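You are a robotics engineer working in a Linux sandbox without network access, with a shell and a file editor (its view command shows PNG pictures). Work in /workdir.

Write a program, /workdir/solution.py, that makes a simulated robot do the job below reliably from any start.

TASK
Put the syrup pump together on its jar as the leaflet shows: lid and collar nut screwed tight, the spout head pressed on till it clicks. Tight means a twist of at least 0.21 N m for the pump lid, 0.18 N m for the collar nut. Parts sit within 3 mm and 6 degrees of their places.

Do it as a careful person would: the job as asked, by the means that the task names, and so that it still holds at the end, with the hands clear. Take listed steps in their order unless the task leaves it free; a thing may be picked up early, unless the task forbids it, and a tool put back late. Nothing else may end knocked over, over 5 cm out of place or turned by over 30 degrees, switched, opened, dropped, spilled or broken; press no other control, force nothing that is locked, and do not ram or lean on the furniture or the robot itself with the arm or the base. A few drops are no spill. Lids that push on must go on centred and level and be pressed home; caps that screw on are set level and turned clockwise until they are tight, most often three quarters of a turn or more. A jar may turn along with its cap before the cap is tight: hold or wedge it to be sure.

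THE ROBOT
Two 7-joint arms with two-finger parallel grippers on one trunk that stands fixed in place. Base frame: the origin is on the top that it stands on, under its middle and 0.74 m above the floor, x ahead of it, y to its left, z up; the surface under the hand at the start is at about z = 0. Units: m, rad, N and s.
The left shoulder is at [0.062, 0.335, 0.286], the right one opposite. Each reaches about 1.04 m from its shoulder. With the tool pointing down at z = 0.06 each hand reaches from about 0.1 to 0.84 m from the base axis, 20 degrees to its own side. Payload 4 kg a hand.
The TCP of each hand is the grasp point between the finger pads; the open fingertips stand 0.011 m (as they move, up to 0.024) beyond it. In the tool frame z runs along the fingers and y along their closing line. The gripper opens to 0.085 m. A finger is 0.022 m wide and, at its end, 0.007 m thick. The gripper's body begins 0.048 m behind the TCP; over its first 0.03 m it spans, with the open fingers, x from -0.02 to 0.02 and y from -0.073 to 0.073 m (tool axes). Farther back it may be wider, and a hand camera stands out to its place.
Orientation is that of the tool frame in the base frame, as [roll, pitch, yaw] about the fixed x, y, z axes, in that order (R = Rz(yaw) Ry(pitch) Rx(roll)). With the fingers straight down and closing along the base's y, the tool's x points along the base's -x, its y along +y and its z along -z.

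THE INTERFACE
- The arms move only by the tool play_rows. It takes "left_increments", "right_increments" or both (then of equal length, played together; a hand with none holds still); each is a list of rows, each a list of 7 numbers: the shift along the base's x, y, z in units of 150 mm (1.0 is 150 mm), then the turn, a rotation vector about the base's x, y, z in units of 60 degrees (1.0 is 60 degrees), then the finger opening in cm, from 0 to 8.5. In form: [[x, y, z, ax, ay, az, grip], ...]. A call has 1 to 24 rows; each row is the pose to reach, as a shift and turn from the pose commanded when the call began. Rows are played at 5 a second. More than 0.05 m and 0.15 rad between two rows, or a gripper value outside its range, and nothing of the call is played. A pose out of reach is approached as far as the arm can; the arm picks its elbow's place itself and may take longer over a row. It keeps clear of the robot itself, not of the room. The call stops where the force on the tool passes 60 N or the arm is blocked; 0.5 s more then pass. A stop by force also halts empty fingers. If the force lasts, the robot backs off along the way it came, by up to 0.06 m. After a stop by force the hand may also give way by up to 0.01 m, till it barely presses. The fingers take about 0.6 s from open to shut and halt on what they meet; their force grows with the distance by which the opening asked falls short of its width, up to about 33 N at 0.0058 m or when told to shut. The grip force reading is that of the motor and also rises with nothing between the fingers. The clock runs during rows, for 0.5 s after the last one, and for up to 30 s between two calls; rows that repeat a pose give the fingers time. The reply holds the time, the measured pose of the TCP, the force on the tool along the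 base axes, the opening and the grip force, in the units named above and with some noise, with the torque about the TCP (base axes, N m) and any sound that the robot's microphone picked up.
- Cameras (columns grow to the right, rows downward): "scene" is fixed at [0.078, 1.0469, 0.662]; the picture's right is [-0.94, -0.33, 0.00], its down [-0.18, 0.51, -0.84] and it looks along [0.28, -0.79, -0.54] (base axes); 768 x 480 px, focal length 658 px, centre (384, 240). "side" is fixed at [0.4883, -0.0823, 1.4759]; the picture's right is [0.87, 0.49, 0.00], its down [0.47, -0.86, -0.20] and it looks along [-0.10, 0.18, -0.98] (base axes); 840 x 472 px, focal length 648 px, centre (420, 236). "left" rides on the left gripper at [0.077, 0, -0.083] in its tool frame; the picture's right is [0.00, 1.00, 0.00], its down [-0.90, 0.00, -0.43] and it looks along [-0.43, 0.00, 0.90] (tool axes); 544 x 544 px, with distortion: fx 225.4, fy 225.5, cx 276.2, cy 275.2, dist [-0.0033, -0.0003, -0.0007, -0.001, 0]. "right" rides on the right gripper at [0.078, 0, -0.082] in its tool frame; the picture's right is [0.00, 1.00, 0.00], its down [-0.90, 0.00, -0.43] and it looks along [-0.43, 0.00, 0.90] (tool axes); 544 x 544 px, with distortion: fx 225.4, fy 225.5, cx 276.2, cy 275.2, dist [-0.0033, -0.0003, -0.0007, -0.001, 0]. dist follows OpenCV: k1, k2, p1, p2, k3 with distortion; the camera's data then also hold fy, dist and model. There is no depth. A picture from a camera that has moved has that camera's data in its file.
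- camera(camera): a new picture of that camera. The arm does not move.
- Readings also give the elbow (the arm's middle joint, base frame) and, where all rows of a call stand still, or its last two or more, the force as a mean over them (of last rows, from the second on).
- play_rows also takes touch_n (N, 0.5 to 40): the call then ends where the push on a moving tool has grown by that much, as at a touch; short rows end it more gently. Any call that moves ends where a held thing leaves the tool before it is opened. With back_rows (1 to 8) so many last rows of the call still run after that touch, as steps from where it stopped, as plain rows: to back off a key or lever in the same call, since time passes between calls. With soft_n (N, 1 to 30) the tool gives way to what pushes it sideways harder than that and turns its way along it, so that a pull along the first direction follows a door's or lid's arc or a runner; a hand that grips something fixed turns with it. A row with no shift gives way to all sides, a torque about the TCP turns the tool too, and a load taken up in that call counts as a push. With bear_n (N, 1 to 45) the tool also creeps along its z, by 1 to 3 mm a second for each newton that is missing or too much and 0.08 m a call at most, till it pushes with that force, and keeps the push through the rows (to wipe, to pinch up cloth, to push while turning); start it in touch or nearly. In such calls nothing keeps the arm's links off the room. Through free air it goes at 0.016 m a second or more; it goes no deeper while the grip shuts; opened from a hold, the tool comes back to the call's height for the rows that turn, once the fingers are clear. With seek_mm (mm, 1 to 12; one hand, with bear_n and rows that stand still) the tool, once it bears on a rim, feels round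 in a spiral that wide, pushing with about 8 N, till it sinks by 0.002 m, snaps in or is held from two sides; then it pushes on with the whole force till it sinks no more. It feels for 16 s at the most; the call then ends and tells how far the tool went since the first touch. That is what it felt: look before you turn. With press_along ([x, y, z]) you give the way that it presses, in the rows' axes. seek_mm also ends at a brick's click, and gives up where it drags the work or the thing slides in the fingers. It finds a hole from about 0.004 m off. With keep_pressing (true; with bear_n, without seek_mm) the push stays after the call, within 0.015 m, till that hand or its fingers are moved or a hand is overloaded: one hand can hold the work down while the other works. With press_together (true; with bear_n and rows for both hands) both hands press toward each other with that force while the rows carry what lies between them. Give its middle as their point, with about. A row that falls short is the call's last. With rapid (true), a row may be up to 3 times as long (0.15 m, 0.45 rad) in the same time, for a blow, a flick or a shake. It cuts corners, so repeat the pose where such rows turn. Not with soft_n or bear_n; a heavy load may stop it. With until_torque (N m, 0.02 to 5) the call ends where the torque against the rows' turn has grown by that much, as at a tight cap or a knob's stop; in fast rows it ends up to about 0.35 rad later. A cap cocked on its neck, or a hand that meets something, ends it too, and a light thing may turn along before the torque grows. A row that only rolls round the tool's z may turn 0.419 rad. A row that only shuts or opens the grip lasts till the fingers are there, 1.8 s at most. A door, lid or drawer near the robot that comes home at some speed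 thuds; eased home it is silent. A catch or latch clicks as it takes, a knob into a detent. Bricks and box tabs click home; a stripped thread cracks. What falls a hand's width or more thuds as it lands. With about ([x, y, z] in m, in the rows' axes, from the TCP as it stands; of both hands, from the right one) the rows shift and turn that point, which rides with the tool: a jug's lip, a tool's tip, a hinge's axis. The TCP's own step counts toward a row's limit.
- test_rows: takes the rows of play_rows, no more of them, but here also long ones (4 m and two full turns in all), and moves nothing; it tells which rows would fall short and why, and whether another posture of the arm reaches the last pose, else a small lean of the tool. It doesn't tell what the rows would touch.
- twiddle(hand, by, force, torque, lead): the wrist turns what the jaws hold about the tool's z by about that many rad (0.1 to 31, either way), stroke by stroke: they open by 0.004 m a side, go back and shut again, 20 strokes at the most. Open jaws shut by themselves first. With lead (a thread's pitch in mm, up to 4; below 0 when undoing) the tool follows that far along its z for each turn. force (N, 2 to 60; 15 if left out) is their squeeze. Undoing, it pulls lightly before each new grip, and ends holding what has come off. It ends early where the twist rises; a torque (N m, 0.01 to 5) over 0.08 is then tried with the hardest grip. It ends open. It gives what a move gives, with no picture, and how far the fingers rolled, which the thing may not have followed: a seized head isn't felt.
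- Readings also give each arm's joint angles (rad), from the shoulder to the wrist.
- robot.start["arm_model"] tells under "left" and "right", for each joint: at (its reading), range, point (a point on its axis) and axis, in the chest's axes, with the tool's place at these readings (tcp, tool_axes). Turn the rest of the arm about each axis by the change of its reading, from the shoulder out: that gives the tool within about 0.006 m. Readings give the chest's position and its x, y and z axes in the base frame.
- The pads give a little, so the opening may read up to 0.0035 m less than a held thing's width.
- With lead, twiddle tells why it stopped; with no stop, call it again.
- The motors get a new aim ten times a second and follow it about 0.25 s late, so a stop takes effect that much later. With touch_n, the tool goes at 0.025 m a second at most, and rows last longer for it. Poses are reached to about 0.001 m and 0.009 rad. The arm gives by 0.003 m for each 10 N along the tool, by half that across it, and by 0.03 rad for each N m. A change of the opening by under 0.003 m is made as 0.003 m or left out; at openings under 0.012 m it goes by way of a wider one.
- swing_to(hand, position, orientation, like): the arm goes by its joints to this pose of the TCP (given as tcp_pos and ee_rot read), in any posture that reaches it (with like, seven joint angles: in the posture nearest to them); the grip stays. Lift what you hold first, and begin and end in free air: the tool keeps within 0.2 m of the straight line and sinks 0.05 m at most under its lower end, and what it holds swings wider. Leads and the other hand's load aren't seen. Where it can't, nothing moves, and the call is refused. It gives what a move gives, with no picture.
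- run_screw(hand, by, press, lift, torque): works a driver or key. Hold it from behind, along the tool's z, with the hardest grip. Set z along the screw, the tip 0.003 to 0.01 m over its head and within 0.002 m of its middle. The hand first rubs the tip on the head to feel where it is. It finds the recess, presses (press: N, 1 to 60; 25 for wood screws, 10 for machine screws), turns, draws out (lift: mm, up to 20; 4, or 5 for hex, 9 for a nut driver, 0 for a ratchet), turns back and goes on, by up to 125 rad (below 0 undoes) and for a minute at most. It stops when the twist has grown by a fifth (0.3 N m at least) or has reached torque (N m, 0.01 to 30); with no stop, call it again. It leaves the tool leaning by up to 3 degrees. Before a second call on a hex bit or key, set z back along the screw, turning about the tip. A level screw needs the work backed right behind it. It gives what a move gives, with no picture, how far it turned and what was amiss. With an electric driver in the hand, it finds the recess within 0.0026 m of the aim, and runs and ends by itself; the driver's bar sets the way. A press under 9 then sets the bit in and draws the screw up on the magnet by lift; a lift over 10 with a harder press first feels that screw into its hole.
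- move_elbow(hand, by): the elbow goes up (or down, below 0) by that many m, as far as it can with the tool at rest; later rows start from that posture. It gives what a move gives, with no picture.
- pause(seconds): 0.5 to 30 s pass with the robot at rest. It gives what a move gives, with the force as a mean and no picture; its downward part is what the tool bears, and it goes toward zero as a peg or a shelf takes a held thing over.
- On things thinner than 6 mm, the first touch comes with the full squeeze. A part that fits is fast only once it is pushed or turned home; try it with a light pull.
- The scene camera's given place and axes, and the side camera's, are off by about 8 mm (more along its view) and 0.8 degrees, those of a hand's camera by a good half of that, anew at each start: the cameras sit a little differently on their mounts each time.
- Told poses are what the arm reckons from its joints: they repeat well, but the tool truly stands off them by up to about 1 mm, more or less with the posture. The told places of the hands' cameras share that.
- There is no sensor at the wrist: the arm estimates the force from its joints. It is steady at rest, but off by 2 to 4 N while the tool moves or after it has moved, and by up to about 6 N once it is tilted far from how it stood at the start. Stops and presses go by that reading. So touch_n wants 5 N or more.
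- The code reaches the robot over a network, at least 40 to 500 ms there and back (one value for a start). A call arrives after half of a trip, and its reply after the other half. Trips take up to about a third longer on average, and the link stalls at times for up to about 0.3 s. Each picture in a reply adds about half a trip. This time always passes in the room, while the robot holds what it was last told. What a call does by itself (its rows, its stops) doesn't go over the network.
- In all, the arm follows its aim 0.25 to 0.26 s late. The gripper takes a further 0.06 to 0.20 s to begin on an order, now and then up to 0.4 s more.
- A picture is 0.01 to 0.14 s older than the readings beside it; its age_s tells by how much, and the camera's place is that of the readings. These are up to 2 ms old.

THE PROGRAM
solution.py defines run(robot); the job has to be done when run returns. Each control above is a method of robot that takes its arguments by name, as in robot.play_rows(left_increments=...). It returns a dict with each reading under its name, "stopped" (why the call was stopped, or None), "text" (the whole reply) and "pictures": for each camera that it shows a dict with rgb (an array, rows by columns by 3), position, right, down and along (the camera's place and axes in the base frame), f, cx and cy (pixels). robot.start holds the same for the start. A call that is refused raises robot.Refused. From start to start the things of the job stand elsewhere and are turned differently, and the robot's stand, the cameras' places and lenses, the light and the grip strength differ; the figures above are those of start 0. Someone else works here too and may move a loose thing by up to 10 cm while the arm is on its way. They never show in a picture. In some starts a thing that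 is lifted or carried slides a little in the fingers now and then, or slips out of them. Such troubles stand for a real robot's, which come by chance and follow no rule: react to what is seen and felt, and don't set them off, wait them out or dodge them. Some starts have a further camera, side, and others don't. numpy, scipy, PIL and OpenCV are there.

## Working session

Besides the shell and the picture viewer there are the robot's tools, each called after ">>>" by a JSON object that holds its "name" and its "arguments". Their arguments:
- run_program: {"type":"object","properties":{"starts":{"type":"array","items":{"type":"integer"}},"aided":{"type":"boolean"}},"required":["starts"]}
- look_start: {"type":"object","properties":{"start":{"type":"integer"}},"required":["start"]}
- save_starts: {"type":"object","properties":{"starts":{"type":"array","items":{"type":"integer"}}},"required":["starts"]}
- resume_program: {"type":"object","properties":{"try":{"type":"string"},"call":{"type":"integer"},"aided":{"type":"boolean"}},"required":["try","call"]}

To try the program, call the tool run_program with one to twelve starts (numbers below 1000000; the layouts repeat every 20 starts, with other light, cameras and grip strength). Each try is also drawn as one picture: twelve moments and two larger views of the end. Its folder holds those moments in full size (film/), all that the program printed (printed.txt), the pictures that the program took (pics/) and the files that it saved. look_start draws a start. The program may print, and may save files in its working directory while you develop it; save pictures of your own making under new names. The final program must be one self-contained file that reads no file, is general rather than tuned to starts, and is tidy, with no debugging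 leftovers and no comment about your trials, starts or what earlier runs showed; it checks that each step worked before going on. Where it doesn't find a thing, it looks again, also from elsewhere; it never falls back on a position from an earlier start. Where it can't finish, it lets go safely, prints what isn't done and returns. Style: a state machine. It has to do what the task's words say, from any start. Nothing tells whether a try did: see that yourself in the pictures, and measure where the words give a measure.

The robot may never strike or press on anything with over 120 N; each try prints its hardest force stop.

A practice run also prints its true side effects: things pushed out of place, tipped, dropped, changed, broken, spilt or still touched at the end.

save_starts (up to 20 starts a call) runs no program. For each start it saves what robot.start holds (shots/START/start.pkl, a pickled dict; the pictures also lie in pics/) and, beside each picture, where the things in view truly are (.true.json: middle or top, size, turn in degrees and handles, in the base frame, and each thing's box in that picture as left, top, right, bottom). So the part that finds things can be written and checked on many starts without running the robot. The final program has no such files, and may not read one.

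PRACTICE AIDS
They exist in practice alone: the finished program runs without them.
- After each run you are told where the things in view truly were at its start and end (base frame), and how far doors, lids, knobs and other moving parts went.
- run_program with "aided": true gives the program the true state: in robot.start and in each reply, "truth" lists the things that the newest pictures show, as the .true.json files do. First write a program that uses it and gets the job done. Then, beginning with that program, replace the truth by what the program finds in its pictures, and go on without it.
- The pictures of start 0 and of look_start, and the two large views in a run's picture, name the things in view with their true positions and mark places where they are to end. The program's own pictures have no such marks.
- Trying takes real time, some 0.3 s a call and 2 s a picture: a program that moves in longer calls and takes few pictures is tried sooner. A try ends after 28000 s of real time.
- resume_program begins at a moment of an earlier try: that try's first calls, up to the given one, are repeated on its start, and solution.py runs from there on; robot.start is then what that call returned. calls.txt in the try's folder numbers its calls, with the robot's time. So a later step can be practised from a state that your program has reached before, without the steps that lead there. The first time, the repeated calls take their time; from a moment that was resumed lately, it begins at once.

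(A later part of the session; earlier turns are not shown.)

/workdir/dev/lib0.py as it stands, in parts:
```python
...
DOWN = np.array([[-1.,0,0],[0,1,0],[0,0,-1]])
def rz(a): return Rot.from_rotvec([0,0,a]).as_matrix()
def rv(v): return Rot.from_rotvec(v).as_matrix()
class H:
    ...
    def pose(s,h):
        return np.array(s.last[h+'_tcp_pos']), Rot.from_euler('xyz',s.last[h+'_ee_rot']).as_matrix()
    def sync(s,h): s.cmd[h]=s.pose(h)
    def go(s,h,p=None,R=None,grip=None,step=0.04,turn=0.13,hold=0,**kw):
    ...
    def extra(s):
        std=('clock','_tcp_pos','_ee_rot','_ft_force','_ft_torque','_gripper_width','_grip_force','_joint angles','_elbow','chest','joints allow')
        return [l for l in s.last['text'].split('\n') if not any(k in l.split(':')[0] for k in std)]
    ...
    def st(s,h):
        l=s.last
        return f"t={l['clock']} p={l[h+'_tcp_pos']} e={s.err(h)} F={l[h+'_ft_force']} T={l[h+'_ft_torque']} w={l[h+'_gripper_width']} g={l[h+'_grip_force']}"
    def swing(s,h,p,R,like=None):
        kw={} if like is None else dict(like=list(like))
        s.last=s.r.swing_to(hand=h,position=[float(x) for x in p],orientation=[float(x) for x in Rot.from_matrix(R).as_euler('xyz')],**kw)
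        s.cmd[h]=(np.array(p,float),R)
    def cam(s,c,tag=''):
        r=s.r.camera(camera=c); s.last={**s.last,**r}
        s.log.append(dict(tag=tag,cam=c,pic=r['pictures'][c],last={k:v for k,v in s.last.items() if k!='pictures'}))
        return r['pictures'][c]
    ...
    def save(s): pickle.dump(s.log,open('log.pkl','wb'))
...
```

View /workdir/runs/004_start9/film.png

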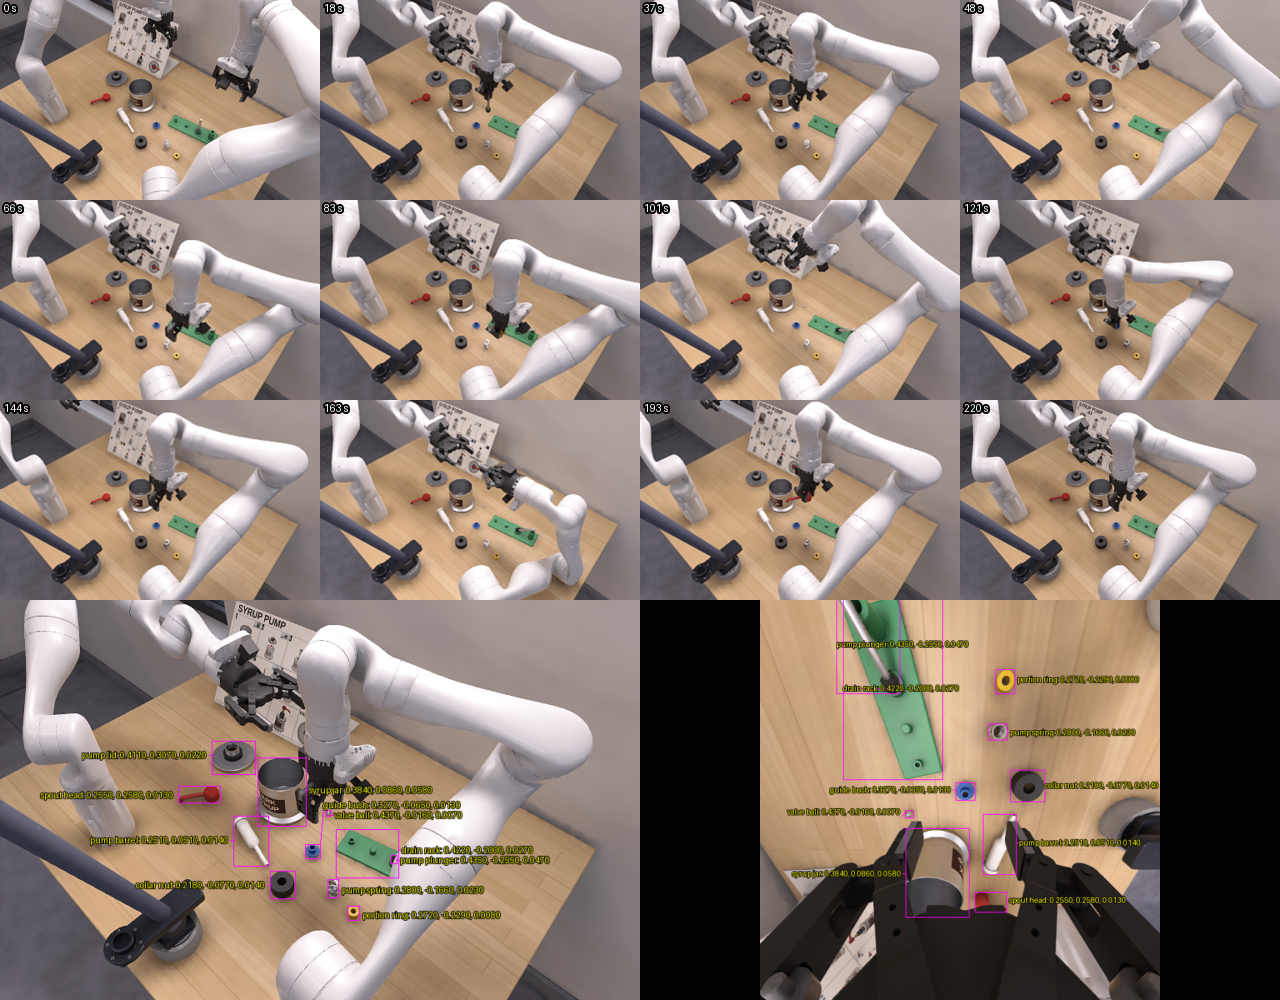

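```bash
cd /workdir; cat > dev/kin0.py <<'EOF'
def skew(a): return np.array([[0,-a[2],a[1]],[a[2],0,-a[0]],[-a[1],a[0],0]])
class Chain:
    def __init__(s,start,h):
        m=start['arm_model'][h]; o=np.array(start['chest position']); A=np.array(start['chest axes']).T
        s.at=np.array(m['at']); s.lo,s.hi=np.array(m['range']).T
        s.pt=np.array(m['point'])@A.T+o; s.ax=np.array(m['axis'])@A.T; s.ax/=np.linalg.norm(s.ax,axis=1)[:,None]
        s.tcp=A@np.array(m['tcp'])+o; s.R=Rot.from_matrix(A@np.array(m['tool_axes']).T).as_matrix()
        s.K=[skew(a) for a in s.ax]; s.K2=[k@k for k in s.K]
    def fk(s,q):
        R=np.eye(3); t=np.zeros(3); P=np.zeros((7,3)); W=np.zeros((7,3))
        for i in range(7):
            P[i]=R@s.pt[i]+t; W[i]=R@s.ax[i]; d=q[i]-s.at[i]
            R=R@(np.eye(3)+np.sin(d)*s.K[i]+(1-np.cos(d))*s.K2[i]); t=P[i]-R@s.pt[i]
        p=R@s.tcp+t
        J=np.vstack([np.cross(W,p-P).T,W.T])
        return p,R@s.R,J,P
    def ik(s,q,p,R,n=40,plane=False):
        q=np.array(q,float)
        for _ in range(n):
            p0,R0,J,P=s.fk(q); e=np.r_[p-p0,Rot.from_matrix(R@R0.T).as_rotvec()]
            if plane: J=np.vstack([J,np.eye(7)[2]*0.3]); e=np.r_[e,-q[2]*0.3]
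            if np.abs(e).max()<1e-5: break
            dq=J.T@np.linalg.solve(J@J.T+1e-4*np.eye(len(e)),e); q=np.clip(q+dq*min(1,0.4/np.abs(dq).max()),s.lo,s.hi)
        return q,np.abs(e).max()
EOF
cat dev/lib0.py dev/kin0.py > solution.py; cat >> solution.py <<'EOF'
def run(robot):
  import time
  h=H(robot); D=[]; rng=np.random.default_rng(0)
  try:
    h.go('left',[0.3,0.45,0.35])
    c=Chain(robot.start,'right')
    for trial in range(6):
        p=np.array([rng.uniform(0.3,0.5),rng.uniform(-0.3,0.0),0.3]); R=rz(np.pi+rng.uniform(-1,1))@DOWN
        az=np.arctan2(p[1]+0.33,p[0]-0.06)
        seed=[-az,0.3,0,1.5,0,1.3,0]
        q,e=c.ik(seed,p,R,plane=trial%2==0)
        if trial%2: q,e=c.ik(q+np.array([0.5,0,0.6,0,0,0,0])*(1 if trial==1 else -1),p,R)
        t0=h.last['clock']; w0=time.time()
        h.swing('right',p,R,like=[float(x) for x in q])
        print('swing',np.round(q,3),e,h.last['right_joint angles'],h.last['clock']-t0,time.time()-w0,h.extra())
        for k in range(8):
            q0=h.last['right_joint angles']; a=h.cmd['right']
            kind=k%4
            p=a[0].copy(); R=a[1]
            if kind==0: p=np.array([rng.uniform(0.3,0.55),rng.uniform(-0.35,0.1),rng.uniform(0.2,0.35)])
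            if kind==1: R=rz(rng.uniform(-1.2,1.2))@R
            if kind==2: R=rv([*rng.uniform(-0.4,0.4,2),0])@R if k==2 else rz(np.arctan2(R[1,0],R[0,0])+np.pi)@DOWN
            t0=h.last['clock']; w0=time.time()
            h.go('right',p,R,hold=3*(kind==3))
            D.append((q0,a,h.cmd['right'],h.last['right_joint angles'],h.pose('right')))
            print(kind,h.last['right_joint angles'],h.st('right'),round(time.time()-w0,2))
    for by in (0.1,-0.1,0.2):
        h.last=robot.move_elbow(hand='right',by=by); print(h.last['right_joint angles'],h.last['right_elbow'],h.extra())
  finally: pickle.dump((robot.start['arm_model'],robot.start['chest position'],D),open('D.pkl','wb'))
EOF
```

```text
(no output)
```

>>> {"name": "run_program", "arguments": {"starts": [9]}}

```text
start 9: the program ran to its end; ended at 126 s after 58 calls; force stops 0; side effects: none; picture: runs/005_start9/film.png
truly, at the start (base frame, m): syrup jar middle [0.384, 0.086, 0.058], turned -90.0 degrees; pump barrel middle [0.251, 0.051, 0.014], turned 161.0 degrees; valve ball middle [0.437, -0.016, 0.007], turned 36.0 degrees; pump spring middle [0.281, -0.167, 0.023], turned 126.0 degrees; pump plunger middle [0.428, -0.225, 0.054], turned -78.0 degrees; guide bush middle [0.327, -0.065, 0.013], turned 158.0 degrees; portion ring middle [0.273, -0.229, 0.008], turned 0.0 degrees; pump lid middle [0.411, 0.307, 0.022], turned -22.0 degrees; collar nut middle [0.219, -0.077, 0.014], turned -111.0 degrees; spout head middle [0.251, 0.246, 0.013], turned 159.0 degrees; drain rack middle [0.423, -0.2, 0.027], turned -78.0 degrees; leaflet middle [0.648, 0.344, 0.133], turned -85.0 degrees
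truly, at the end (base frame, m): syrup jar middle [0.384, 0.086, 0.058], turned -90.0 degrees; pump barrel middle [0.251, 0.051, 0.014], turned 161.0 degrees; valve ball middle [0.437, -0.016, 0.007], turned 36.0 degrees; pump spring middle [0.281, -0.167, 0.023], turned 126.0 degrees; pump plunger middle [0.428, -0.225, 0.054], turned -78.0 degrees; guide bush middle [0.327, -0.065, 0.013], turned 158.0 degrees; portion ring middle [0.273, -0.229, 0.008], turned 0.0 degrees; pump lid middle [0.411, 0.307, 0.022], turned -22.0 degrees; collar nut middle [0.219, -0.077, 0.014], turned -111.0 degrees; spout head middle [0.251, 0.246, 0.013], turned 159.0 degrees; drain rack middle [0.423, -0.2, 0.027], turned -78.0 degrees; leaflet middle [0.648, 0.344, 0.133], turned -85.0 degrees
] w=0.085 g=0.1 4.5
2 [0.173, -0.012, 0.101, 1.939, 0.003, 1.215, -1.508] t=95.4 p=[0.3499, -0.3085, 0.2872] e=[0.3 0.7 0.2] F=[-0.5, -2.1, 0.6] T=[0.36, -0.06, -0.07] w=0.085 g=0.1 2.94
   note right ['left_mean force: [-1.03, -1.12, -0.8]', 'right_mean force: [-0.87, -2.34, 1.8]']
3 [0.173, -0.012, 0.101, 1.941, 0.003, 1.213, -1.508] t=96.8 p=[0.3499, -0.3085, 0.2873] e=[0.3 0.7 0.3] F=[-0.9, -2.5, 1.8] T=[0.39, -0.11, -0.09] w=0.085 g=0.0 3.3
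swing [-0.413  0.3   -0.849  1.637  0.231  1.31   0.409] 4.983575926931216e-08 [-0.363, 0.288, -0.784, 1.635, 0.211, 1.307, 0.431] 6.5 15.116578817367554 []
0 [-0.59, 0.136, -0.754, 1.796, 0.099, 1.246, 0.693] t=104.3 p=[0.392, -0.3021, 0.2946] e=[0.7 0.4 0.2] F=[0.7, -0.9, 1.5] T=[0.21, 0.13, -0.13] w=0.085 g=0.1 3.17
1 [-0.73, 0.168, -0.935, 1.791, 0.148, 1.255, 1.66] t=106.5 p=[0.3918, -0.3021, 0.2946] e=[0.5 0.4 0.2] F=[-0.8, -1.5, 0.7] T=[0.28, -0.2, -0.07] w=0.085 g=0.0 6.03
2 [-0.471, 0.49, -0.881, 1.511, 0.271, 1.67, 1.471] t=107.7 p=[0.3916, -0.3017, 0.2948] e=[0.3 0.8 0.4] F=[0.2, -0.6, 1.2] T=[0.14, -0.03, 0.02] w=0.085 g=0.0 3.14
   note right ['left_mean force: [-0.85, -1.29, -0.78]', 'right_mean force: [0.23, -0.76, 1.03]']
3 [-0.471, 0.49, -0.881, 1.513, 0.272, 1.67, 1.471] t=109.1 p=[0.3915, -0.3017, 0.2946] e=[0.2 0.8 0.2] F=[0.2, -0.7, 1.0] T=[0.13, -0.02, 0.0] w=0.085 g=0.0 3.27
0 [-0.075, 0.641, -0.838, 1.276, 0.26, 1.726, 1.183] t=111.3 p=[0.4247, -0.1594, 0.2931] e=[-0.3 -0.8  0.1] F=[-2.1, -1.8, 1.2] T=[0.33, -0.2, -0.1] w=0.085 g=0.1 5.62
1 [0.028, 0.667, -1.094, 1.382, 0.672, 1.799, 2.0] t=114.0 p=[0.4248, -0.1589, 0.2937] e=[-0.2 -0.3  0.7] F=[-2.8, -1.1, 2.1] T=[0.27, -0.46, 0.16] w=0.085 g=0.1 7.07
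2 [-0.379, 0.552, -1.307, 1.59, 0.536, 1.421, 2.112] t=115.3 p=[0.425, -0.159, 0.2932] e=[ 0.  -0.4  0.2] F=[-2.3, -2.7, 1.5] T=[0.37, -0.38, 0.03] w=0.085 g=0.1 2.9
   note right ['left_mean force: [-1.12, -1.18, -0.89]', 'right_mean force: [-1.97, -2.66, 1.25]']
3 [-0.379, 0.552, -1.306, 1.588, 0.536, 1.422, 2.112] t=117.5 p=[0.4252, -0.1591, 0.2932] e=[ 0.2 -0.5  0.2] F=[-2.2, -2.7, 1.2] T=[0.4, -0.37, 0.02] w=0.085 g=0.0 5.41
[0.105, 0.279, -0.436, 1.606, 0.122, 1.286, 2.524] [0.1741, -0.3239, 0.6911] ['right hand out of reach, approached as far as the arm can: row 1']
[-0.405, 0.771, -1.621, 1.59, 0.77, 1.592, 1.869] [0.321, -0.4549, 0.5921] []
[-0.124, 0.337, -0.768, 1.599, 0.241, 1.306, 2.405] [0.1929, -0.354, 0.6841] ['right hand out of reach, approached as far as the arm can: row 1']
```

```bash
cd /workdir; grep -v note runs/005_start9/printed.txt | cut -c1-210 | head -30; cat dev/lib0.py dev/kin0.py > /tmp/k.py; cat >> /tmp/k.py <<'EOF'
m,cp,D=pickle.load(open('runs/005_start9/D.pkl','rb'))
c=Chain({'arm_model':m,'chest position':cp,'chest axes':np.eye(3)},'right')
np.set_printoptions(precision=3,suppress=True,linewidth=200)
for i,(q0,a,b,q1,meas) in enumerate(D[:32]):
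    q=np.array(q0); w=Rot.from_matrix(b[1]@a[1].T).as_rotvec()
    for s in np.linspace(0,1,20): q,e=c.ik(q,a[0]+(b[0]-a[0])*s,rv(w*s)@a[1])
    print(i%4,np.array(q1)-q0,np.array(q1)-q,(c.fk(q1)[0]-meas[0])*1000)
EOF
python3 /tmp/k.py
```

```text
swing [ 0.29   0.196  0.     1.661 -0.     1.284 -1.208] 1.2927125525585836e-07 [0.288, 0.197, -0.007, 1.662, 0.005, 1.285, -1.215] 11.1 22.298189163208008 []
0 [0.789, 0.281, -0.222, 1.436, 0.061, 1.431, -1.93] t=18.3 p=[0.3048, 0.0155, 0.337] e=[ 0.7 -0.5  0.1] F=[-0.4, -1.9, 0.7] T=[0.35, -0.09, 0.09] w=0.085 g=0.1 7.29
1 [0.761, 0.286, -0.264, 1.435, 0.073, 1.431, -1.688] t=20.1 p=[0.3043, 0.0163, 0.3371] e=[0.2 0.3 0.2] F=[-1.3, -2.2, 0.0] T=[0.43, -0.25, -0.12] w=0.085 g=0.0 4.22
2 [0.634, 0.194, -0.264, 1.569, -0.094, 1.264, -1.529] t=21.1 p=[0.3039, 0.0159, 0.3371] e=[-0.2 -0.1  0.2] F=[0.2, -1.2, -0.4] T=[0.27, -0.07, -0.12] w=0.085 g=0.0 2.89
3 [0.634, 0.194, -0.264, 1.569, -0.094, 1.262, -1.531] t=22.7 p=[0.3041, 0.0161, 0.3372] e=[-0.   0.1  0.3] F=[-0.1, -1.1, 0.3] T=[0.24, -0.08, -0.11] w=0.085 g=0.0 3.87
0 [0.45, 0.707, -0.168, 1.204, -0.07, 1.171, -1.213] t=24.7 p=[0.5347, 0.0173, 0.2003] e=[ 0.9  0.2 -0.1] F=[0.4, -2.2, 0.5] T=[0.26, 0.02, -0.09] w=0.085 g=0.1 3.35
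1 [0.407, 0.841, -0.34, 0.972, 0.084, 1.431, -0.466] t=26.7 p=[0.533, 0.0174, 0.2003] e=[-0.8  0.3 -0.1] F=[-1.1, -2.2, 1.1] T=[0.37, -0.21, -0.15] w=0.085 g=0.0 3.54
2 [0.501, 0.761, -0.276, 1.101, 0.195, 1.302, -0.553] t=27.7 p=[0.5338, 0.0167, 0.2007] e=[ 0.  -0.4  0.3] F=[-1.2, -1.3, 1.2] T=[0.26, -0.16, -0.05] w=0.085 g=0.1 2.29
3 [0.501, 0.761, -0.276, 1.1, 0.195, 1.302, -0.553] t=29.1 p=[0.5337, 0.0169, 0.2006] e=[-0.1 -0.2  0.2] F=[-1.2, -1.5, 1.3] T=[0.27, -0.16, -0.04] w=0.085 g=0.0 2.27
swing [ 0.397  0.145 -0.448  1.742  0.065  1.269 -1.51 ] 3.864267714148717e-08 [0.433, 0.143, -0.407, 1.74, 0.059, 1.272, -1.499] 3.5 6.399917125701904 []
0 [0.269, 0.546, -0.312, 1.351, 0.169, 1.276, -1.234] t=34.6 p=[0.5165, -0.1066, 0.2453] e=[ 0.7 -0.3  0.3] F=[-0.1, -2.1, 1.0] T=[0.27, -0.17, 0.04] w=0.085 g=0.0 4.34
1 [0.297, 0.539, -0.265, 1.354, 0.141, 1.271, -1.4] t=35.6 p=[0.5161, -0.1065, 0.2451] e=[ 0.3 -0.2  0.1] F=[-2.2, -1.6, 0.4] T=[0.29, -0.43, 0.0] w=0.085 g=0.1 2.34
2 [0.674, 0.529, -0.099, 1.47, 0.56, 1.244, -1.81] t=37.0 p=[0.5165, -0.107, 0.2452] e=[ 0.7 -0.7  0.2] F=[-2.2, -1.2, 2.6] T=[0.33, -0.33, 0.05] w=0.085 g=0.0 2.44
3 [0.675, 0.529, -0.099, 1.47, 0.56, 1.244, -1.81] t=38.4 p=[0.5163, -0.1065, 0.245] e=[ 0.5 -0.2  0. ] F=[-2.2, -1.1, 2.9] T=[0.33, -0.33, 0.06] w=0.085 g=0.0 3.2
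0 [0.799, 0.492, -0.124, 1.372, 0.531, 1.426, -1.864] t=39.8 p=[0.4675, -0.0589, 0.2929] e=[-0.2 -0.1  0.6] F=[-2.2, -1.2, 1.0] T=[0.24, -0.37, 0.05] w=0.085 g=0.0 3.15
1 [0.817, 0.578, -0.061, 1.222, 0.456, 1.578, -2.037] t=41.0 p=[0.4672, -0.0586, 0.2933] e=[-0.5  0.2  1. ] F=[-3.2, -0.8, 2.8] T=[0.23, -0.38, 0.05] w=0.085 g=0.1 2.9
2 [0.464, 0.459, -0.201, 1.318, 0.093, 1.375, -1.766] t=42.4 p=[0.4675, -0.058, 0.2932] e=[-0.2  0.8  0.9] F=[-0.6, -2.3, 1.3] T=[0.33, -0.25, -0.03] w=0.085 g=0.0 3.36
3 [0.464, 0.461, -0.199, 1.316, 0.093, 1.377, -1.766] t=43.8 p=[0.4676, -0.0585, 0.2927] e=[-0.1  0.3  0.4] F=[-0.5, -2.3, 1.2] T=[0.33, -0.26, 0.0] w=0.085 g=0.1 3.2
swing [ 0.633  0.586  0.     1.07  -0.     1.485 -0.263] 3.7246857353401275e-06 [0.621, 0.592, -0.026, 1.061, 0.014, 1.492, -0.272] 5.100000000000001 11.147875308990479 []
0 [0.6, 0.483, -0.033, 1.381, 0.016, 1.279, -0.264] t=50.1 p=[0.4621, -0.0402, 0.2582] e=[-0.5 -0.  -0.1] F=[-0.1, -1.8, 1.3] T=[0.32, -0.05, -0.03] w=0.085 g=0.0 2.79
1 [0.717, 0.478, 0.159, 1.391, -0.08, 1.274, -1.058] t=52.2 p=[0.4624, -0.0403, 0.2581] e=[-0.2 -0.1 -0.2] F=[-0.1, -1.9, 1.4] T=[0.27, -0.12, -0.04] w=0.085 g=0.1 3.31
2 [0.593, 0.428, 0.112, 1.485, -0.232, 1.173, -0.918] t=53.2 p=[0.4624, -0.0399, 0.2592] e=[-0.2  0.3  0.9] F=[-1.7, -1.1, 0.2] T=[0.25, -0.28, -0.16] w=0.085 g=0.1 2.63
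3 [0.593, 0.428, 0.112, 1.485, -0.232, 1.173, -0.918] t=54.6 p=[0.4626, -0.0401, 0.2589] e=[-0.   0.1  0.6] F=[-2.1, -1.0, 0.5] T=[0.22, -0.34, -0.15] w=0.085 g=0.0 3.23
0 [0.529, 0.105, 0.133, 1.682, -0.195, 1.307, -0.86] t=56.0 p=[0.377, -0.1323, 0.3326] e=[-0.6 -0.9 -0.8] F=[0.1, -2.7, -0.5] T=[0.53, 0.07, -0.04] w=0.085 g=0.1 3.79
1 [0.45, 0.236, 0.009, 1.517, -0.138, 1.504, 0.113] t=58.4 p=[0.3775, -0.1313, 0.3339] e=[-0.1  0.1  0.5] F=[-0.6, -2.1, 2.7] T=[0.34, -0.12, -0.12] w=0.085 g=0.1 4.67
2 [0.541, 0.155, -0.016, 1.604, -0.002, 1.379, -0.012] t=59.4 p=[0.3779, -0.1305, 0.3335] e=[0.3 0.9 0.1] F=[-1.7, -3.1, 1.8] T=[0.54, -0.21, 0.0] w=0.085 g=0.0 2.11
3 [0.539, 0.155, -0.016, 1.604, -0.002, 1.379, -0.01] t=60.8 p=[0.3778, -0.1309, 0.3334] e=[ 0.2  0.5 -0. ] F=[-1.6, -3.0, 1.7] T=[0.54, -0.21, 0.0] w=0.085 g=0.1 2.97
swing [-0.221  0.315 -1.042  1.674  0.28   1.314 -1.228] 1.8903167067763071e-07 [-0.229, 0.321, -1.052, 1.674, 0.284, 1.316, -1.232] 4.400000000000006 8.721699476242065 []
0 [-0.346, 0.459, -0.983, 1.646, 0.396, 1.255, -1.072] t=67.1 p=[0.4487, -0.1981, 0.2599] e=[ 0.1 -0.2  1.2] F=[-1.2, -2.5, 2.3] T=[0.46, -0.18, -0.1] w=0.085 g=0.1 4.52
1 [-0.445, 0.569, -1.222, 1.649, 0.552, 1.319, -0.291] t=70.1 p=[0.4485, -0.1977, 0.2585] e=[-0.1  0.2 -0.2] F=[-0.4, -1.0, 0.0] T=[0.19, -0.16, 0.0] w=0.085 g=0.0 7.62
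0 [ 0.501  0.084 -0.215 -0.226  0.056  0.146 -0.715] [-0.001 -0.001  0.003 -0.001 -0.001  0.002  0.003] [ 0.048 -0.12   0.682]
1 [-0.028  0.005 -0.042 -0.001  0.012  0.     0.242] [ 0.001  0.001  0.001 -0.001 -0.001  0.001  0.   ] [-0.103 -0.131 -0.166]
2 [-0.127 -0.092  0.     0.134 -0.167 -0.167  0.159] [ 0.001 -0.003  0.     0.002  0.002 -0.001 -0.001] [-0.147 -0.472  0.142]
3 [ 0.     0.     0.     0.     0.    -0.002 -0.002] [ 0.001 -0.003 -0.     0.002  0.002 -0.003 -0.003] [ 0.054 -0.207  0.116]
0 [-0.184  0.513  0.096 -0.365  0.024 -0.091  0.318] [ 0.004  0.004  0.011 -0.01  -0.008  0.01   0.005] [ 0.549 -0.595  0.508]
1 [-0.043  0.134 -0.172 -0.232  0.154  0.26   0.747] [ 0.008 -0.003  0.012  0.001 -0.005 -0.002  0.002] [0.45  0.413 0.601]
2 [ 0.094 -0.08   0.064  0.129  0.111 -0.129 -0.087] [ 0.001 -0.003  0.002  0.006 -0.003 -0.005 -0.001] [-0.911  0.547 -0.203]
3 [ 0.     0.     0.    -0.001  0.     0.     0.   ] [-0.    -0.003 -0.     0.005 -0.001 -0.004 -0.003] [-0.478  0.555  0.195]
0 [-0.164  0.403  0.095 -0.389  0.11   0.004  0.265] [-0.01   0.006 -0.018 -0.006  0.012  0.009 -0.005] [-0.636 -0.518 -0.387]
1 [ 0.028 -0.007  0.047  0.003 -0.028 -0.005 -0.166] [ 0.003  0.001  0.004 -0.004 -0.002  0.006  0.003] [-0.833  0.348  0.016]
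2 [ 0.377 -0.01   0.166  0.116  0.419 -0.027 -0.41 ] [ 0.002 -0.002  0.009 -0.    -0.007 -0.004  0.004] [ 0.052 -0.084  0.01 ]
3 [0.001 0.    0.    0.    0.    0.    0.   ] [-0.003 -0.001  0.    -0.    -0.003 -0.002  0.001] [ 0.029 -0.127  0.21 ]
0 [ 0.124 -0.037 -0.025 -0.098 -0.029  0.182 -0.054] [ 0.001 -0.003  0.003  0.    -0.002 -0.002  0.002] [0.202 0.249 0.246]
1 [ 0.018  0.086  0.063 -0.15  -0.075  0.152 -0.173] [ 0.002 -0.003  0.004  0.002 -0.004 -0.002  0.002] [-0.048 -0.283 -0.391]
2 [-0.353 -0.119 -0.14   0.096 -0.363 -0.203  0.271] [-0.013  0.003 -0.027 -0.004  0.015  0.005 -0.011] [-0.074 -0.233 -0.176]
3 [ 0.     0.002  0.002 -0.002  0.     0.002  0.   ] [ 0.003  0.003  0.002 -0.006  0.003  0.006 -0.001] [ 0.478 -0.422 -0.098]
0 [-0.021 -0.109 -0.007  0.32   0.002 -0.213  0.008] [-0.002 -0.    -0.001  0.     0.001  0.001 -0.001] [ 0.499 -0.726  0.185]
1 [ 0.117 -0.005  0.192  0.01  -0.096 -0.005 -0.794] [-0.007 -0.003 -0.005  0.005 -0.001 -0.006  0.002] [ 0.928 -0.647  0.357]
2 [-0.124 -0.05  -0.047  0.094 -0.152 -0.101  0.14 ] [-0.002 -0.001 -0.001 -0.001 -0.001  0.001 -0.004] [ 0.397 -0.372 -0.267]
3 [0. 0. 0. 0. 0. 0. 0.] [-0.001 -0.001  0.001 -0.    -0.002  0.001 -0.003] [ 0.197 -0.172  0.033]
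0 [-0.064 -0.323  0.021  0.197  0.037  0.134  0.058] [-0.007 -0.004 -0.004  0.008 -0.003 -0.006  0.001] [-0.1   -0.19  -0.003]
1 [-0.079  0.131 -0.124 -0.165  0.057  0.197  0.973] [-0.011 -0.    -0.012  0.001  0.002 -0.003 -0.001] [ 0.731 -0.097 -0.584]
2 [ 0.091 -0.081 -0.025  0.087  0.136 -0.125 -0.125] [-0.002 -0.002 -0.001  0.003 -0.004 -0.005  0.002] [-0.636 -0.129 -0.237]
3 [-0.002  0.     0.     0.     0.     0.     0.002] [-0.003 -0.002 -0.     0.003 -0.004 -0.005  0.004] [-0.138 -0.364 -0.137]
0 [-0.117  0.138  0.069 -0.028  0.112 -0.061  0.16 ] [-0.002  0.003 -0.004 -0.007  0.001  0.008  0.   ] [0.378 0.066 0.131]
1 [-0.099  0.11  -0.239  0.003  0.156  0.064  0.781] [ 0.008 -0.009  0.016 -0.001 -0.009 -0.006  0.008] [0.41  0.148 0.321]
2 [ 0.26   0.08   0.133 -0.155  0.075  0.264 -0.084] [-0.005  0.004 -0.008  0.     0.004 -0.    -0.006] [ 0.257  0.379 -0.024]
3 [0. 0. 0. 0. 0. 0. 0.] [-0.002  0.     0.     0.    -0.    -0.003 -0.002] [ 0.257  0.279 -0.224]
0 [ 0.656  0.035  0.059 -0.321 -0.109  0.22  -0.437] [ 0.001 -0.006  0.009  0.004 -0.004 -0.005  0.   ] [ 0.257 -0.178  0.156]
1 [-0.057 -0.049  0.114  0.019 -0.183 -0.091 -0.487] [-0.002 -0.002 -0.003  0.004  0.004 -0.002 -0.005] [-0.266  0.021 -0.108]
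2 [-0.067 -0.166 -0.021  0.218  0.04  -0.258 -0.036] [ 0.008  0.001  0.01  -0.006 -0.002  0.006  0.003] [ 0.197 -0.118  0.617]
3 [0. 0. 0. 0. 0. 0. 0.] [ 0.005  0.004  0.002 -0.006  0.002  0.007 -0.001] [ 0.097 -0.118  0.517]
```

```bash
cd /workdir
cat >> dev/lib0.py <<'EOF'
def go2(h,goals,step=0.048,turn=0.145,hold=0):
    D={}; n=1
    for k,(p,w) in goals.items():
        p0,R0=h.cmd[k]; d=np.array(p)-p0
        w=np.array(w,float) if np.ndim(w)==1 else Rot.from_matrix(w@R0.T).as_rotvec()
        D[k]=(d,w); n=max(n,int(np.ceil(max(np.linalg.norm(d)/step,np.linalg.norm(w)/turn))))
    kw={k+'_increments':[[*map(float,d*min(i,n)/n/0.15),*map(float,w*min(i,n)/n/(np.pi/3)),h.grip[k]] for i in range(1,n+1+hold)] for k,(d,w) in D.items()}
    h.last=h.r.play_rows(**kw)
    for k,(d,w) in D.items(): h.cmd[k]=(h.cmd[k][0]+d,rv(w)@h.cmd[k][1])
    ex=[e for e in h.extra() if 'mean' not in e]
    if ex: print(ex); h.sync('left'); h.sync('right')
EOF
cat dev/lib0.py dev/kin0.py > solution.py; cat >> solution.py <<'EOF'
def run(robot):
  import time
  h=H(robot); w0=time.time()
  try:
    S={'left':1,'right':-1}; sg={k:-np.sign(robot.start[k+'_joint angles'][6]) for k in S}
    for k in S: h.log.append(dict(tag='start',cam=k,pic=robot.start['pictures'][k],last={a:b for a,b in robot.start.items() if a!='pictures'}))
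    for i,(x,y,z) in enumerate([(0.30,0.2,0.36),(0.33,0.2,0.36),(0.38,0.24,0.36)]):
        go2(h,{k:([x,S[k]*y,z],rz(sg[k]*np.pi/2*i)@DOWN) for k in S})
        for k in S: h.cam(k,'survey%d'%i)
    for i,(x,y,z,yaw,tx,ty) in enumerate([(0.33,0.18,0.19,2,0,0),(0.33,0.18,0.19,2,0.4,0),(0.33,0.18,0.19,2,0,-0.45),(0.30,0.18,0.19,1,0,0),(0.30,0.18,0.19,1,0,0.35),(0.30,0.18,0.19,0.2,0,0)]):
        go2(h,{k:([x,S[k]*y,z],rv([-S[k]*tx,ty,0])@rz(sg[k]*np.pi/2*yaw)@DOWN) for k in S},hold=1)
        for k in S: h.cam(k,'cal%d'%i)
    for g in (5.0,2.0,0):
        h.grip={k:g for k in S}; go2(h,{k:h.cmd[k] for k in S},hold=1)
        for k in S: h.cam(k,'grip%g'%g)
    print(w0%10000,time.time()%10000,h.last['clock'])
  finally: h.save()
EOF
```

```text
(no output)
```

>>> {"name": "run_program", "arguments": {"starts": [1,5,12,16], "aided": true}}

```text
start 1: the program ran to its end; ended at 23 s after 36 calls; force stops 0; side effects: none; picture: runs/006_start1/film.png
truly, at the start (base frame, m): syrup jar middle [0.413, 0.131, 0.058], turned -116.0 degrees; pump barrel middle [0.251, -0.233, 0.016], turned 153.0 degrees; valve ball middle [0.172, 0.053, 0.007], turned 145.0 degrees; pump spring middle [0.269, 0.054, 0.023], turned -42.0 degrees; pump plunger middle [0.255, -0.145, 0.054], turned 155.0 degrees; guide bush middle [0.116, -0.2, 0.013], turned -56.0 degrees; portion ring middle [0.296, 0.003, 0.008], turned -2.0 degrees; pump lid middle [0.619, 0.045, 0.022], turned -53.0 degrees; collar nut middle [0.681, -0.132, 0.014], turned 79.0 degrees; spout head middle [0.799, 0.02, 0.013], turned 101.0 degrees; leaflet middle [0.665, -0.336, 0.133], turned 172.0 degrees; drain rack middle [0.277, -0.156, 0.027], turned 155.0 degrees
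truly, at the end (base frame, m): syrup jar middle [0.413, 0.131, 0.058], turned -116.0 degrees; pump barrel middle [0.251, -0.233, 0.016], turned 153.0 degrees; valve ball middle [0.172, 0.053, 0.007], turned 145.0 degrees; pump spring middle [0.269, 0.054, 0.023], turned -42.0 degrees; pump plunger middle [0.255, -0.145, 0.054], turned 155.0 degrees; guide bush middle [0.116, -0.2, 0.013], turned -56.0 degrees; portion ring middle [0.296, 0.003, 0.008], turned -2.0 degrees; pump lid middle [0.619, 0.045, 0.022], turned -53.0 degrees; collar nut middle [0.681, -0.132, 0.014], turned 79.0 degrees; spout head middle [0.799, 0.02, 0.013], turned 101.0 degrees; drain rack middle [0.277, -0.156, 0.027], turned 155.0 degrees; leaflet middle [0.665, -0.336, 0.133], turned 172.0 degrees
['left hand out of reach, approached as far as the arm can: row 1 (row 1: joint 6, 7 at its end (1 is at the shoulder); short by 0.004 m and 0.07 rad)']
['left hand out of reach, approached as far as the arm can: row 1 (row 1: joint 6, 7 at its end (1 is at the shoulder); short by 0.013 m and 0.122 rad)']
['left hand out of reach, approached as far as the arm can: row 1 (row 1: joint 6, 7 at its end (1 is at the shoulder); short by 0.012 m and 0.122 rad)']
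['left hand out of reach, approached as far as the arm can: row 1 (row 1: joint 6, 7 at its end (1 is at the shoulder); short by 0.012 m and 0.122 rad)']
2385.684381723404 2472.7936277389526 22.9

start 5: the program ran to its end; ended at 22 s after 36 calls; force stops 0; side effects: none; picture: runs/006_start5/film.png
truly, at the start (base frame, m): syrup jar middle [0.195, 0.096, 0.058], turned -156.0 degrees; pump barrel middle [0.511, -0.142, 0.014], turned 105.0 degrees; valve ball middle [0.289, 0.229, 0.007], turned -61.0 degrees; pump spring middle [0.407, 0.169, 0.023], turned -105.0 degrees; pump plunger middle [0.449, -0.009, 0.054], turned -93.0 degrees; guide bush middle [0.277, -0.033, 0.013], turned -28.0 degrees; portion ring middle [0.28, -0.107, 0.008], turned -22.0 degrees; pump lid middle [0.302, 0.368, 0.022], turned 88.0 degrees; collar nut middle [0.219, 0.25, 0.014], turned -27.0 degrees; spout head middle [0.131, 0.532, 0.013], turned 34.0 degrees; leaflet middle [0.565, 0.4, 0.133], turned -92.0 degrees; drain rack middle [0.45, 0.016, 0.027], turned -93.0 degrees
truly, at the end (base frame, m): syrup jar middle [0.249, 0.107, 0.058], turned -156.0 degrees; pump barrel middle [0.511, -0.142, 0.014], turned 105.0 degrees; valve ball middle [0.289, 0.229, 0.007], turned -61.0 degrees; pump spring middle [0.407, 0.169, 0.023], turned -105.0 degrees; pump plunger middle [0.449, -0.009, 0.054], turned -93.0 degrees; guide bush middle [0.277, -0.033, 0.013], turned -28.0 degrees; portion ring middle [0.28, -0.107, 0.008], turned -22.0 degrees; pump lid middle [0.302, 0.368, 0.022], turned 88.0 degrees; collar nut middle [0.219, 0.25, 0.014], turned -27.0 degrees; spout head middle [0.131, 0.532, 0.013], turned 34.0 degrees; drain rack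 middle [0.45, 0.016, 0.027], turned -93.0 degrees; leaflet middle [0.565, 0.4, 0.133], turned -92.0 degrees
['left hand out of reach, approached as far as the arm can: row 6 (row 6: joint 6, 7 at its end (1 is at the shoulder); short by 0.002 m and 0.087 rad)']
['left hand out of reach, approached as far as the arm can: row 1 (row 1: joint 6, 7 at its end (1 is at the shoulder); short by 0.004 m and 0.14 rad)']
['left hand out of reach, approached as far as the arm can: row 1 (row 1: joint 6, 7 at its end (1 is at the shoulder); short by 0.009 m and 0.14 rad)']
['left hand out of reach, approached as far as the arm can: row 1 (row 1: joint 6, 7 at its end (1 is at the shoulder); short by 0.009 m and 0.14 rad)']
['left hand out of reach, approached as far as the arm can: row 1 (row 1: joint 6, 7 at its end (1 is at the shoulder); short by 0.008 m and 0.122 rad)']
['left hand out of reach, approached as far as the arm can: row 1 (row 1: joint 6, 7 at its end (1 is at the shoulder); short by 0.018 m and 0.087 rad)']
['left hand out of reach, approached as far as the arm can: row 1 (row 1: joint 6, 7 at its end (1 is at the shoulder); short by 0.024 m and 0.122 rad)']
2386.4999935626984 2469.0011446475983 21.1

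start 12: the program ran to its end; ended at 21 s after 36 calls; force stops 0; side effects: none; picture: runs/006_start12/film.png
truly, at the start (base frame, m): syrup jar middle [0.448, -0.124, 0.058], turned 80.0 degrees; pump barrel middle [0.257, -0.122, 0.016], turned -2.0 degrees; valve ball middle [0.247, -0.03, 0.015], turned 36.0 degrees; pump spring middle [0.392, 0.19, 0.023], turned -53.0 degrees; pump plunger middle [0.225, -0.08, 0.054], turned -144.0 degrees; guide bush middle [0.621, -0.039, 0.013], turned -103.0 degrees; portion ring middle [0.517, 0.127, 0.008], turned 164.0 degrees; pump lid middle [0.736, -0.102, 0.022], turned 69.0 degrees; collar nut middle [0.421, 0.04, 0.014], turned -56.0 degrees; spout head middle [0.549, 0.219, 0.013], turned 13.0 degrees; leaflet middle [0.623, -0.339, 0.133], turned -177.0 degrees; drain rack middle [0.245, -0.065, 0.027], turned -144.0 degrees
truly, at the end (base frame, m): syrup jar middle [0.448, -0.124, 0.058], turned 80.0 degrees; pump barrel middle [0.257, -0.122, 0.016], turned -2.0 degrees; valve ball middle [0.247, -0.03, 0.015], turned 36.0 degrees; pump spring middle [0.392, 0.19, 0.023], turned -53.0 degrees; pump plunger middle [0.225, -0.08, 0.054], turned -144.0 degrees; guide bush middle [0.621, -0.039, 0.013], turned -103.0 degrees; portion ring middle [0.517, 0.127, 0.008], turned 164.0 degrees; pump lid middle [0.736, -0.102, 0.022], turned 69.0 degrees; collar nut middle [0.421, 0.04, 0.014], turned -56.0 degrees; spout head middle [0.549, 0.219, 0.013], turned 13.0 degrees; drain rack middle [0.245, -0.065, 0.027], turned -144.0 degrees; leaflet middle [0.623, -0.339, 0.133], turned -177.0 degrees
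['left hand out of reach, approached as far as the arm can: row 1 (row 1: joint 6, 7 at its end (1 is at the shoulder); short by 0.004 m and 0.07 rad)']
['left hand out of reach, approached as far as the arm can: row 1 (row 1: joint 6, 7 at its end (1 is at the shoulder); short by 0.013 m and 0.122 rad)']
['left hand out of reach, approached as far as the arm can: row 1 (row 1: joint 6, 7 at its end (1 is at the shoulder); short by 0.012 m and 0.122 rad)']
['left hand out of reach, approached as far as the arm can: row 1 (row 1: joint 6, 7 at its end (1 is at the shoulder); short by 0.012 m and 0.122 rad)']
2384.816652536392 2464.991951942444 20.5

start 16: the program ran to its end; ended at 28 s after 36 calls; force stops 0; side effects: none; picture: runs/006_start16/film.png
truly, at the start (base frame, m): syrup jar middle [0.371, 0.016, 0.058], turned -86.0 degrees; pump barrel middle [0.473, -0.094, 0.014], turned -161.0 degrees; valve ball middle [0.368, -0.153, 0.007], turned 32.0 degrees; pump spring middle [0.203, -0.202, 0.023], turned 77.0 degrees; pump plunger middle [0.419, -0.251, 0.054], turned -86.0 degrees; guide bush middle [0.176, 0.05, 0.013], turned 151.0 degrees; portion ring middle [0.503, -0.01, 0.008], turned -14.0 degrees; pump lid middle [0.335, 0.231, 0.022], turned 112.0 degrees; collar nut middle [0.227, -0.083, 0.014], turned 43.0 degrees; spout head middle [0.195, 0.419, 0.013], turned 76.0 degrees; drain rack middle [0.417, -0.226, 0.027], turned -86.0 degrees; leaflet middle [0.64, 0.304, 0.133], turned -86.0 degrees
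truly, at the end (base frame, m): syrup jar middle [0.371, 0.016, 0.058], turned -86.0 degrees; pump barrel middle [0.473, -0.094, 0.014], turned -161.0 degrees; valve ball middle [0.368, -0.153, 0.007], turned 32.0 degrees; pump spring middle [0.203, -0.202, 0.023], turned 77.0 degrees; pump plunger middle [0.419, -0.251, 0.054], turned -86.0 degrees; guide bush middle [0.176, 0.05, 0.013], turned 151.0 degrees; portion ring middle [0.503, -0.01, 0.008], turned -14.0 degrees; pump lid middle [0.335, 0.231, 0.022], turned 112.0 degrees; collar nut middle [0.227, -0.083, 0.014], turned 43.0 degrees; spout head middle [0.195, 0.419, 0.013], turned 76.0 degrees; drain rack middle [0.417, -0.226, 0.027], turned -86.0 degrees; leaflet middle [0.64, 0.304, 0.133], turned -86.0 degrees
['left hand out of reach, approached as far as the arm can: row 1 (row 1: joint 6, 7 at its end (1 is at the shoulder); short by 0.003 m and 0.07 rad)']
['left hand out of reach, approached as far as the arm can: row 1 (row 1: joint 6, 7 at its end (1 is at the shoulder); short by 0.013 m and 0.122 rad)']
['left hand out of reach, approached as far as the arm can: row 1 (row 1: joint 6, 7 at its end (1 is at the shoulder); short by 0.012 m and 0.122 rad)']
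['left hand out of reach, approached as far as the arm can: row 1 (row 1: joint 6, 7 at its end (1 is at the shoulder); short by 0.012 m and 0.122 rad)']
2386.2336633205414 2487.6390993595123 27.4
```

```bash
ls /workdir/runs
```

```text
002_start0
003_start9
004_start9
005_start9
006_start1
006_start12
006_start16
006_start5
```

```bash
cd /workdir; python3 -c "
import cv2,pickle,numpy as np
o=[]
for s in (1,5):
  L=pickle.load(open(f'runs/006_start{s}/log.pkl','rb'))
  for l in L[:8]: o.append(cv2.resize(l['pic']['rgb'][...,::-1],(440,440),interpolation=cv2.INTER_AREA))
cv2.imwrite('view/b.png',np.vstack([np.hstack(o[j:j+4]) for j in (0,4,8,12)]))
for s in (1,5,12,16):
  L=pickle.load(open(f'runs/006_start{s}/log.pkl','rb'))
  for l in L[:2]: print(s,l['cam'],{k:l['pic'][k] for k in ('f','fy','cx','cy','dist')})
L=pickle.load(open(f'runs/006_start16/log.pkl','rb'))
im=np.array([l['pic']['rgb'] for l in L if l['cam']=='right' and not l['tag'].startswith('grip')])
m=np.percentile(im,75,axis=0)[...,::-1]
m=(255*(m/255)**0.6).astype(np.uint8)
cv2.imwrite('view/a.png',cv2.resize(m[290:],None,fx=3.5,fy=3.5,interpolation=cv2.INTER_CUBIC))
"
```

```text
1 left {'f': 225.4, 'fy': 225.5, 'cx': 276.2, 'cy': 275.2, 'dist': array([-0.0033, -0.0003, -0.0007, -0.001 ,  0.    ])}
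1 right {'f': 225.4, 'fy': 225.5, 'cx': 276.2, 'cy': 275.2, 'dist': array([-0.0033, -0.0003, -0.0007, -0.001 ,  0.    ])}
5 left {'f': 225.4, 'fy': 225.5, 'cx': 276.2, 'cy': 275.2, 'dist': array([-0.0033, -0.0003, -0.0007, -0.001 ,  0.    ])}
5 right {'f': 225.4, 'fy': 225.5, 'cx': 276.2, 'cy': 275.2, 'dist': array([-0.0033, -0.0003, -0.0007, -0.001 ,  0.    ])}
12 left {'f': 225.4, 'fy': 225.5, 'cx': 276.2, 'cy': 275.2, 'dist': array([-0.0033, -0.0003, -0.0007, -0.001 ,  0.    ])}
12 right {'f': 225.4, 'fy': 225.5, 'cx': 276.2, 'cy': 275.2, 'dist': array([-0.0033, -0.0003, -0.0007, -0.001 ,  0.    ])}
16 left {'f': 225.4, 'fy': 225.5, 'cx': 276.2, 'cy': 275.2, 'dist': array([-0.0033, -0.0003, -0.0007, -0.001 ,  0.    ])}
16 right {'f': 225.4, 'fy': 225.5, 'cx': 276.2, 'cy': 275.2, 'dist': array([-0.0033, -0.0003, -0.0007, -0.001 ,  0.    ])}
```

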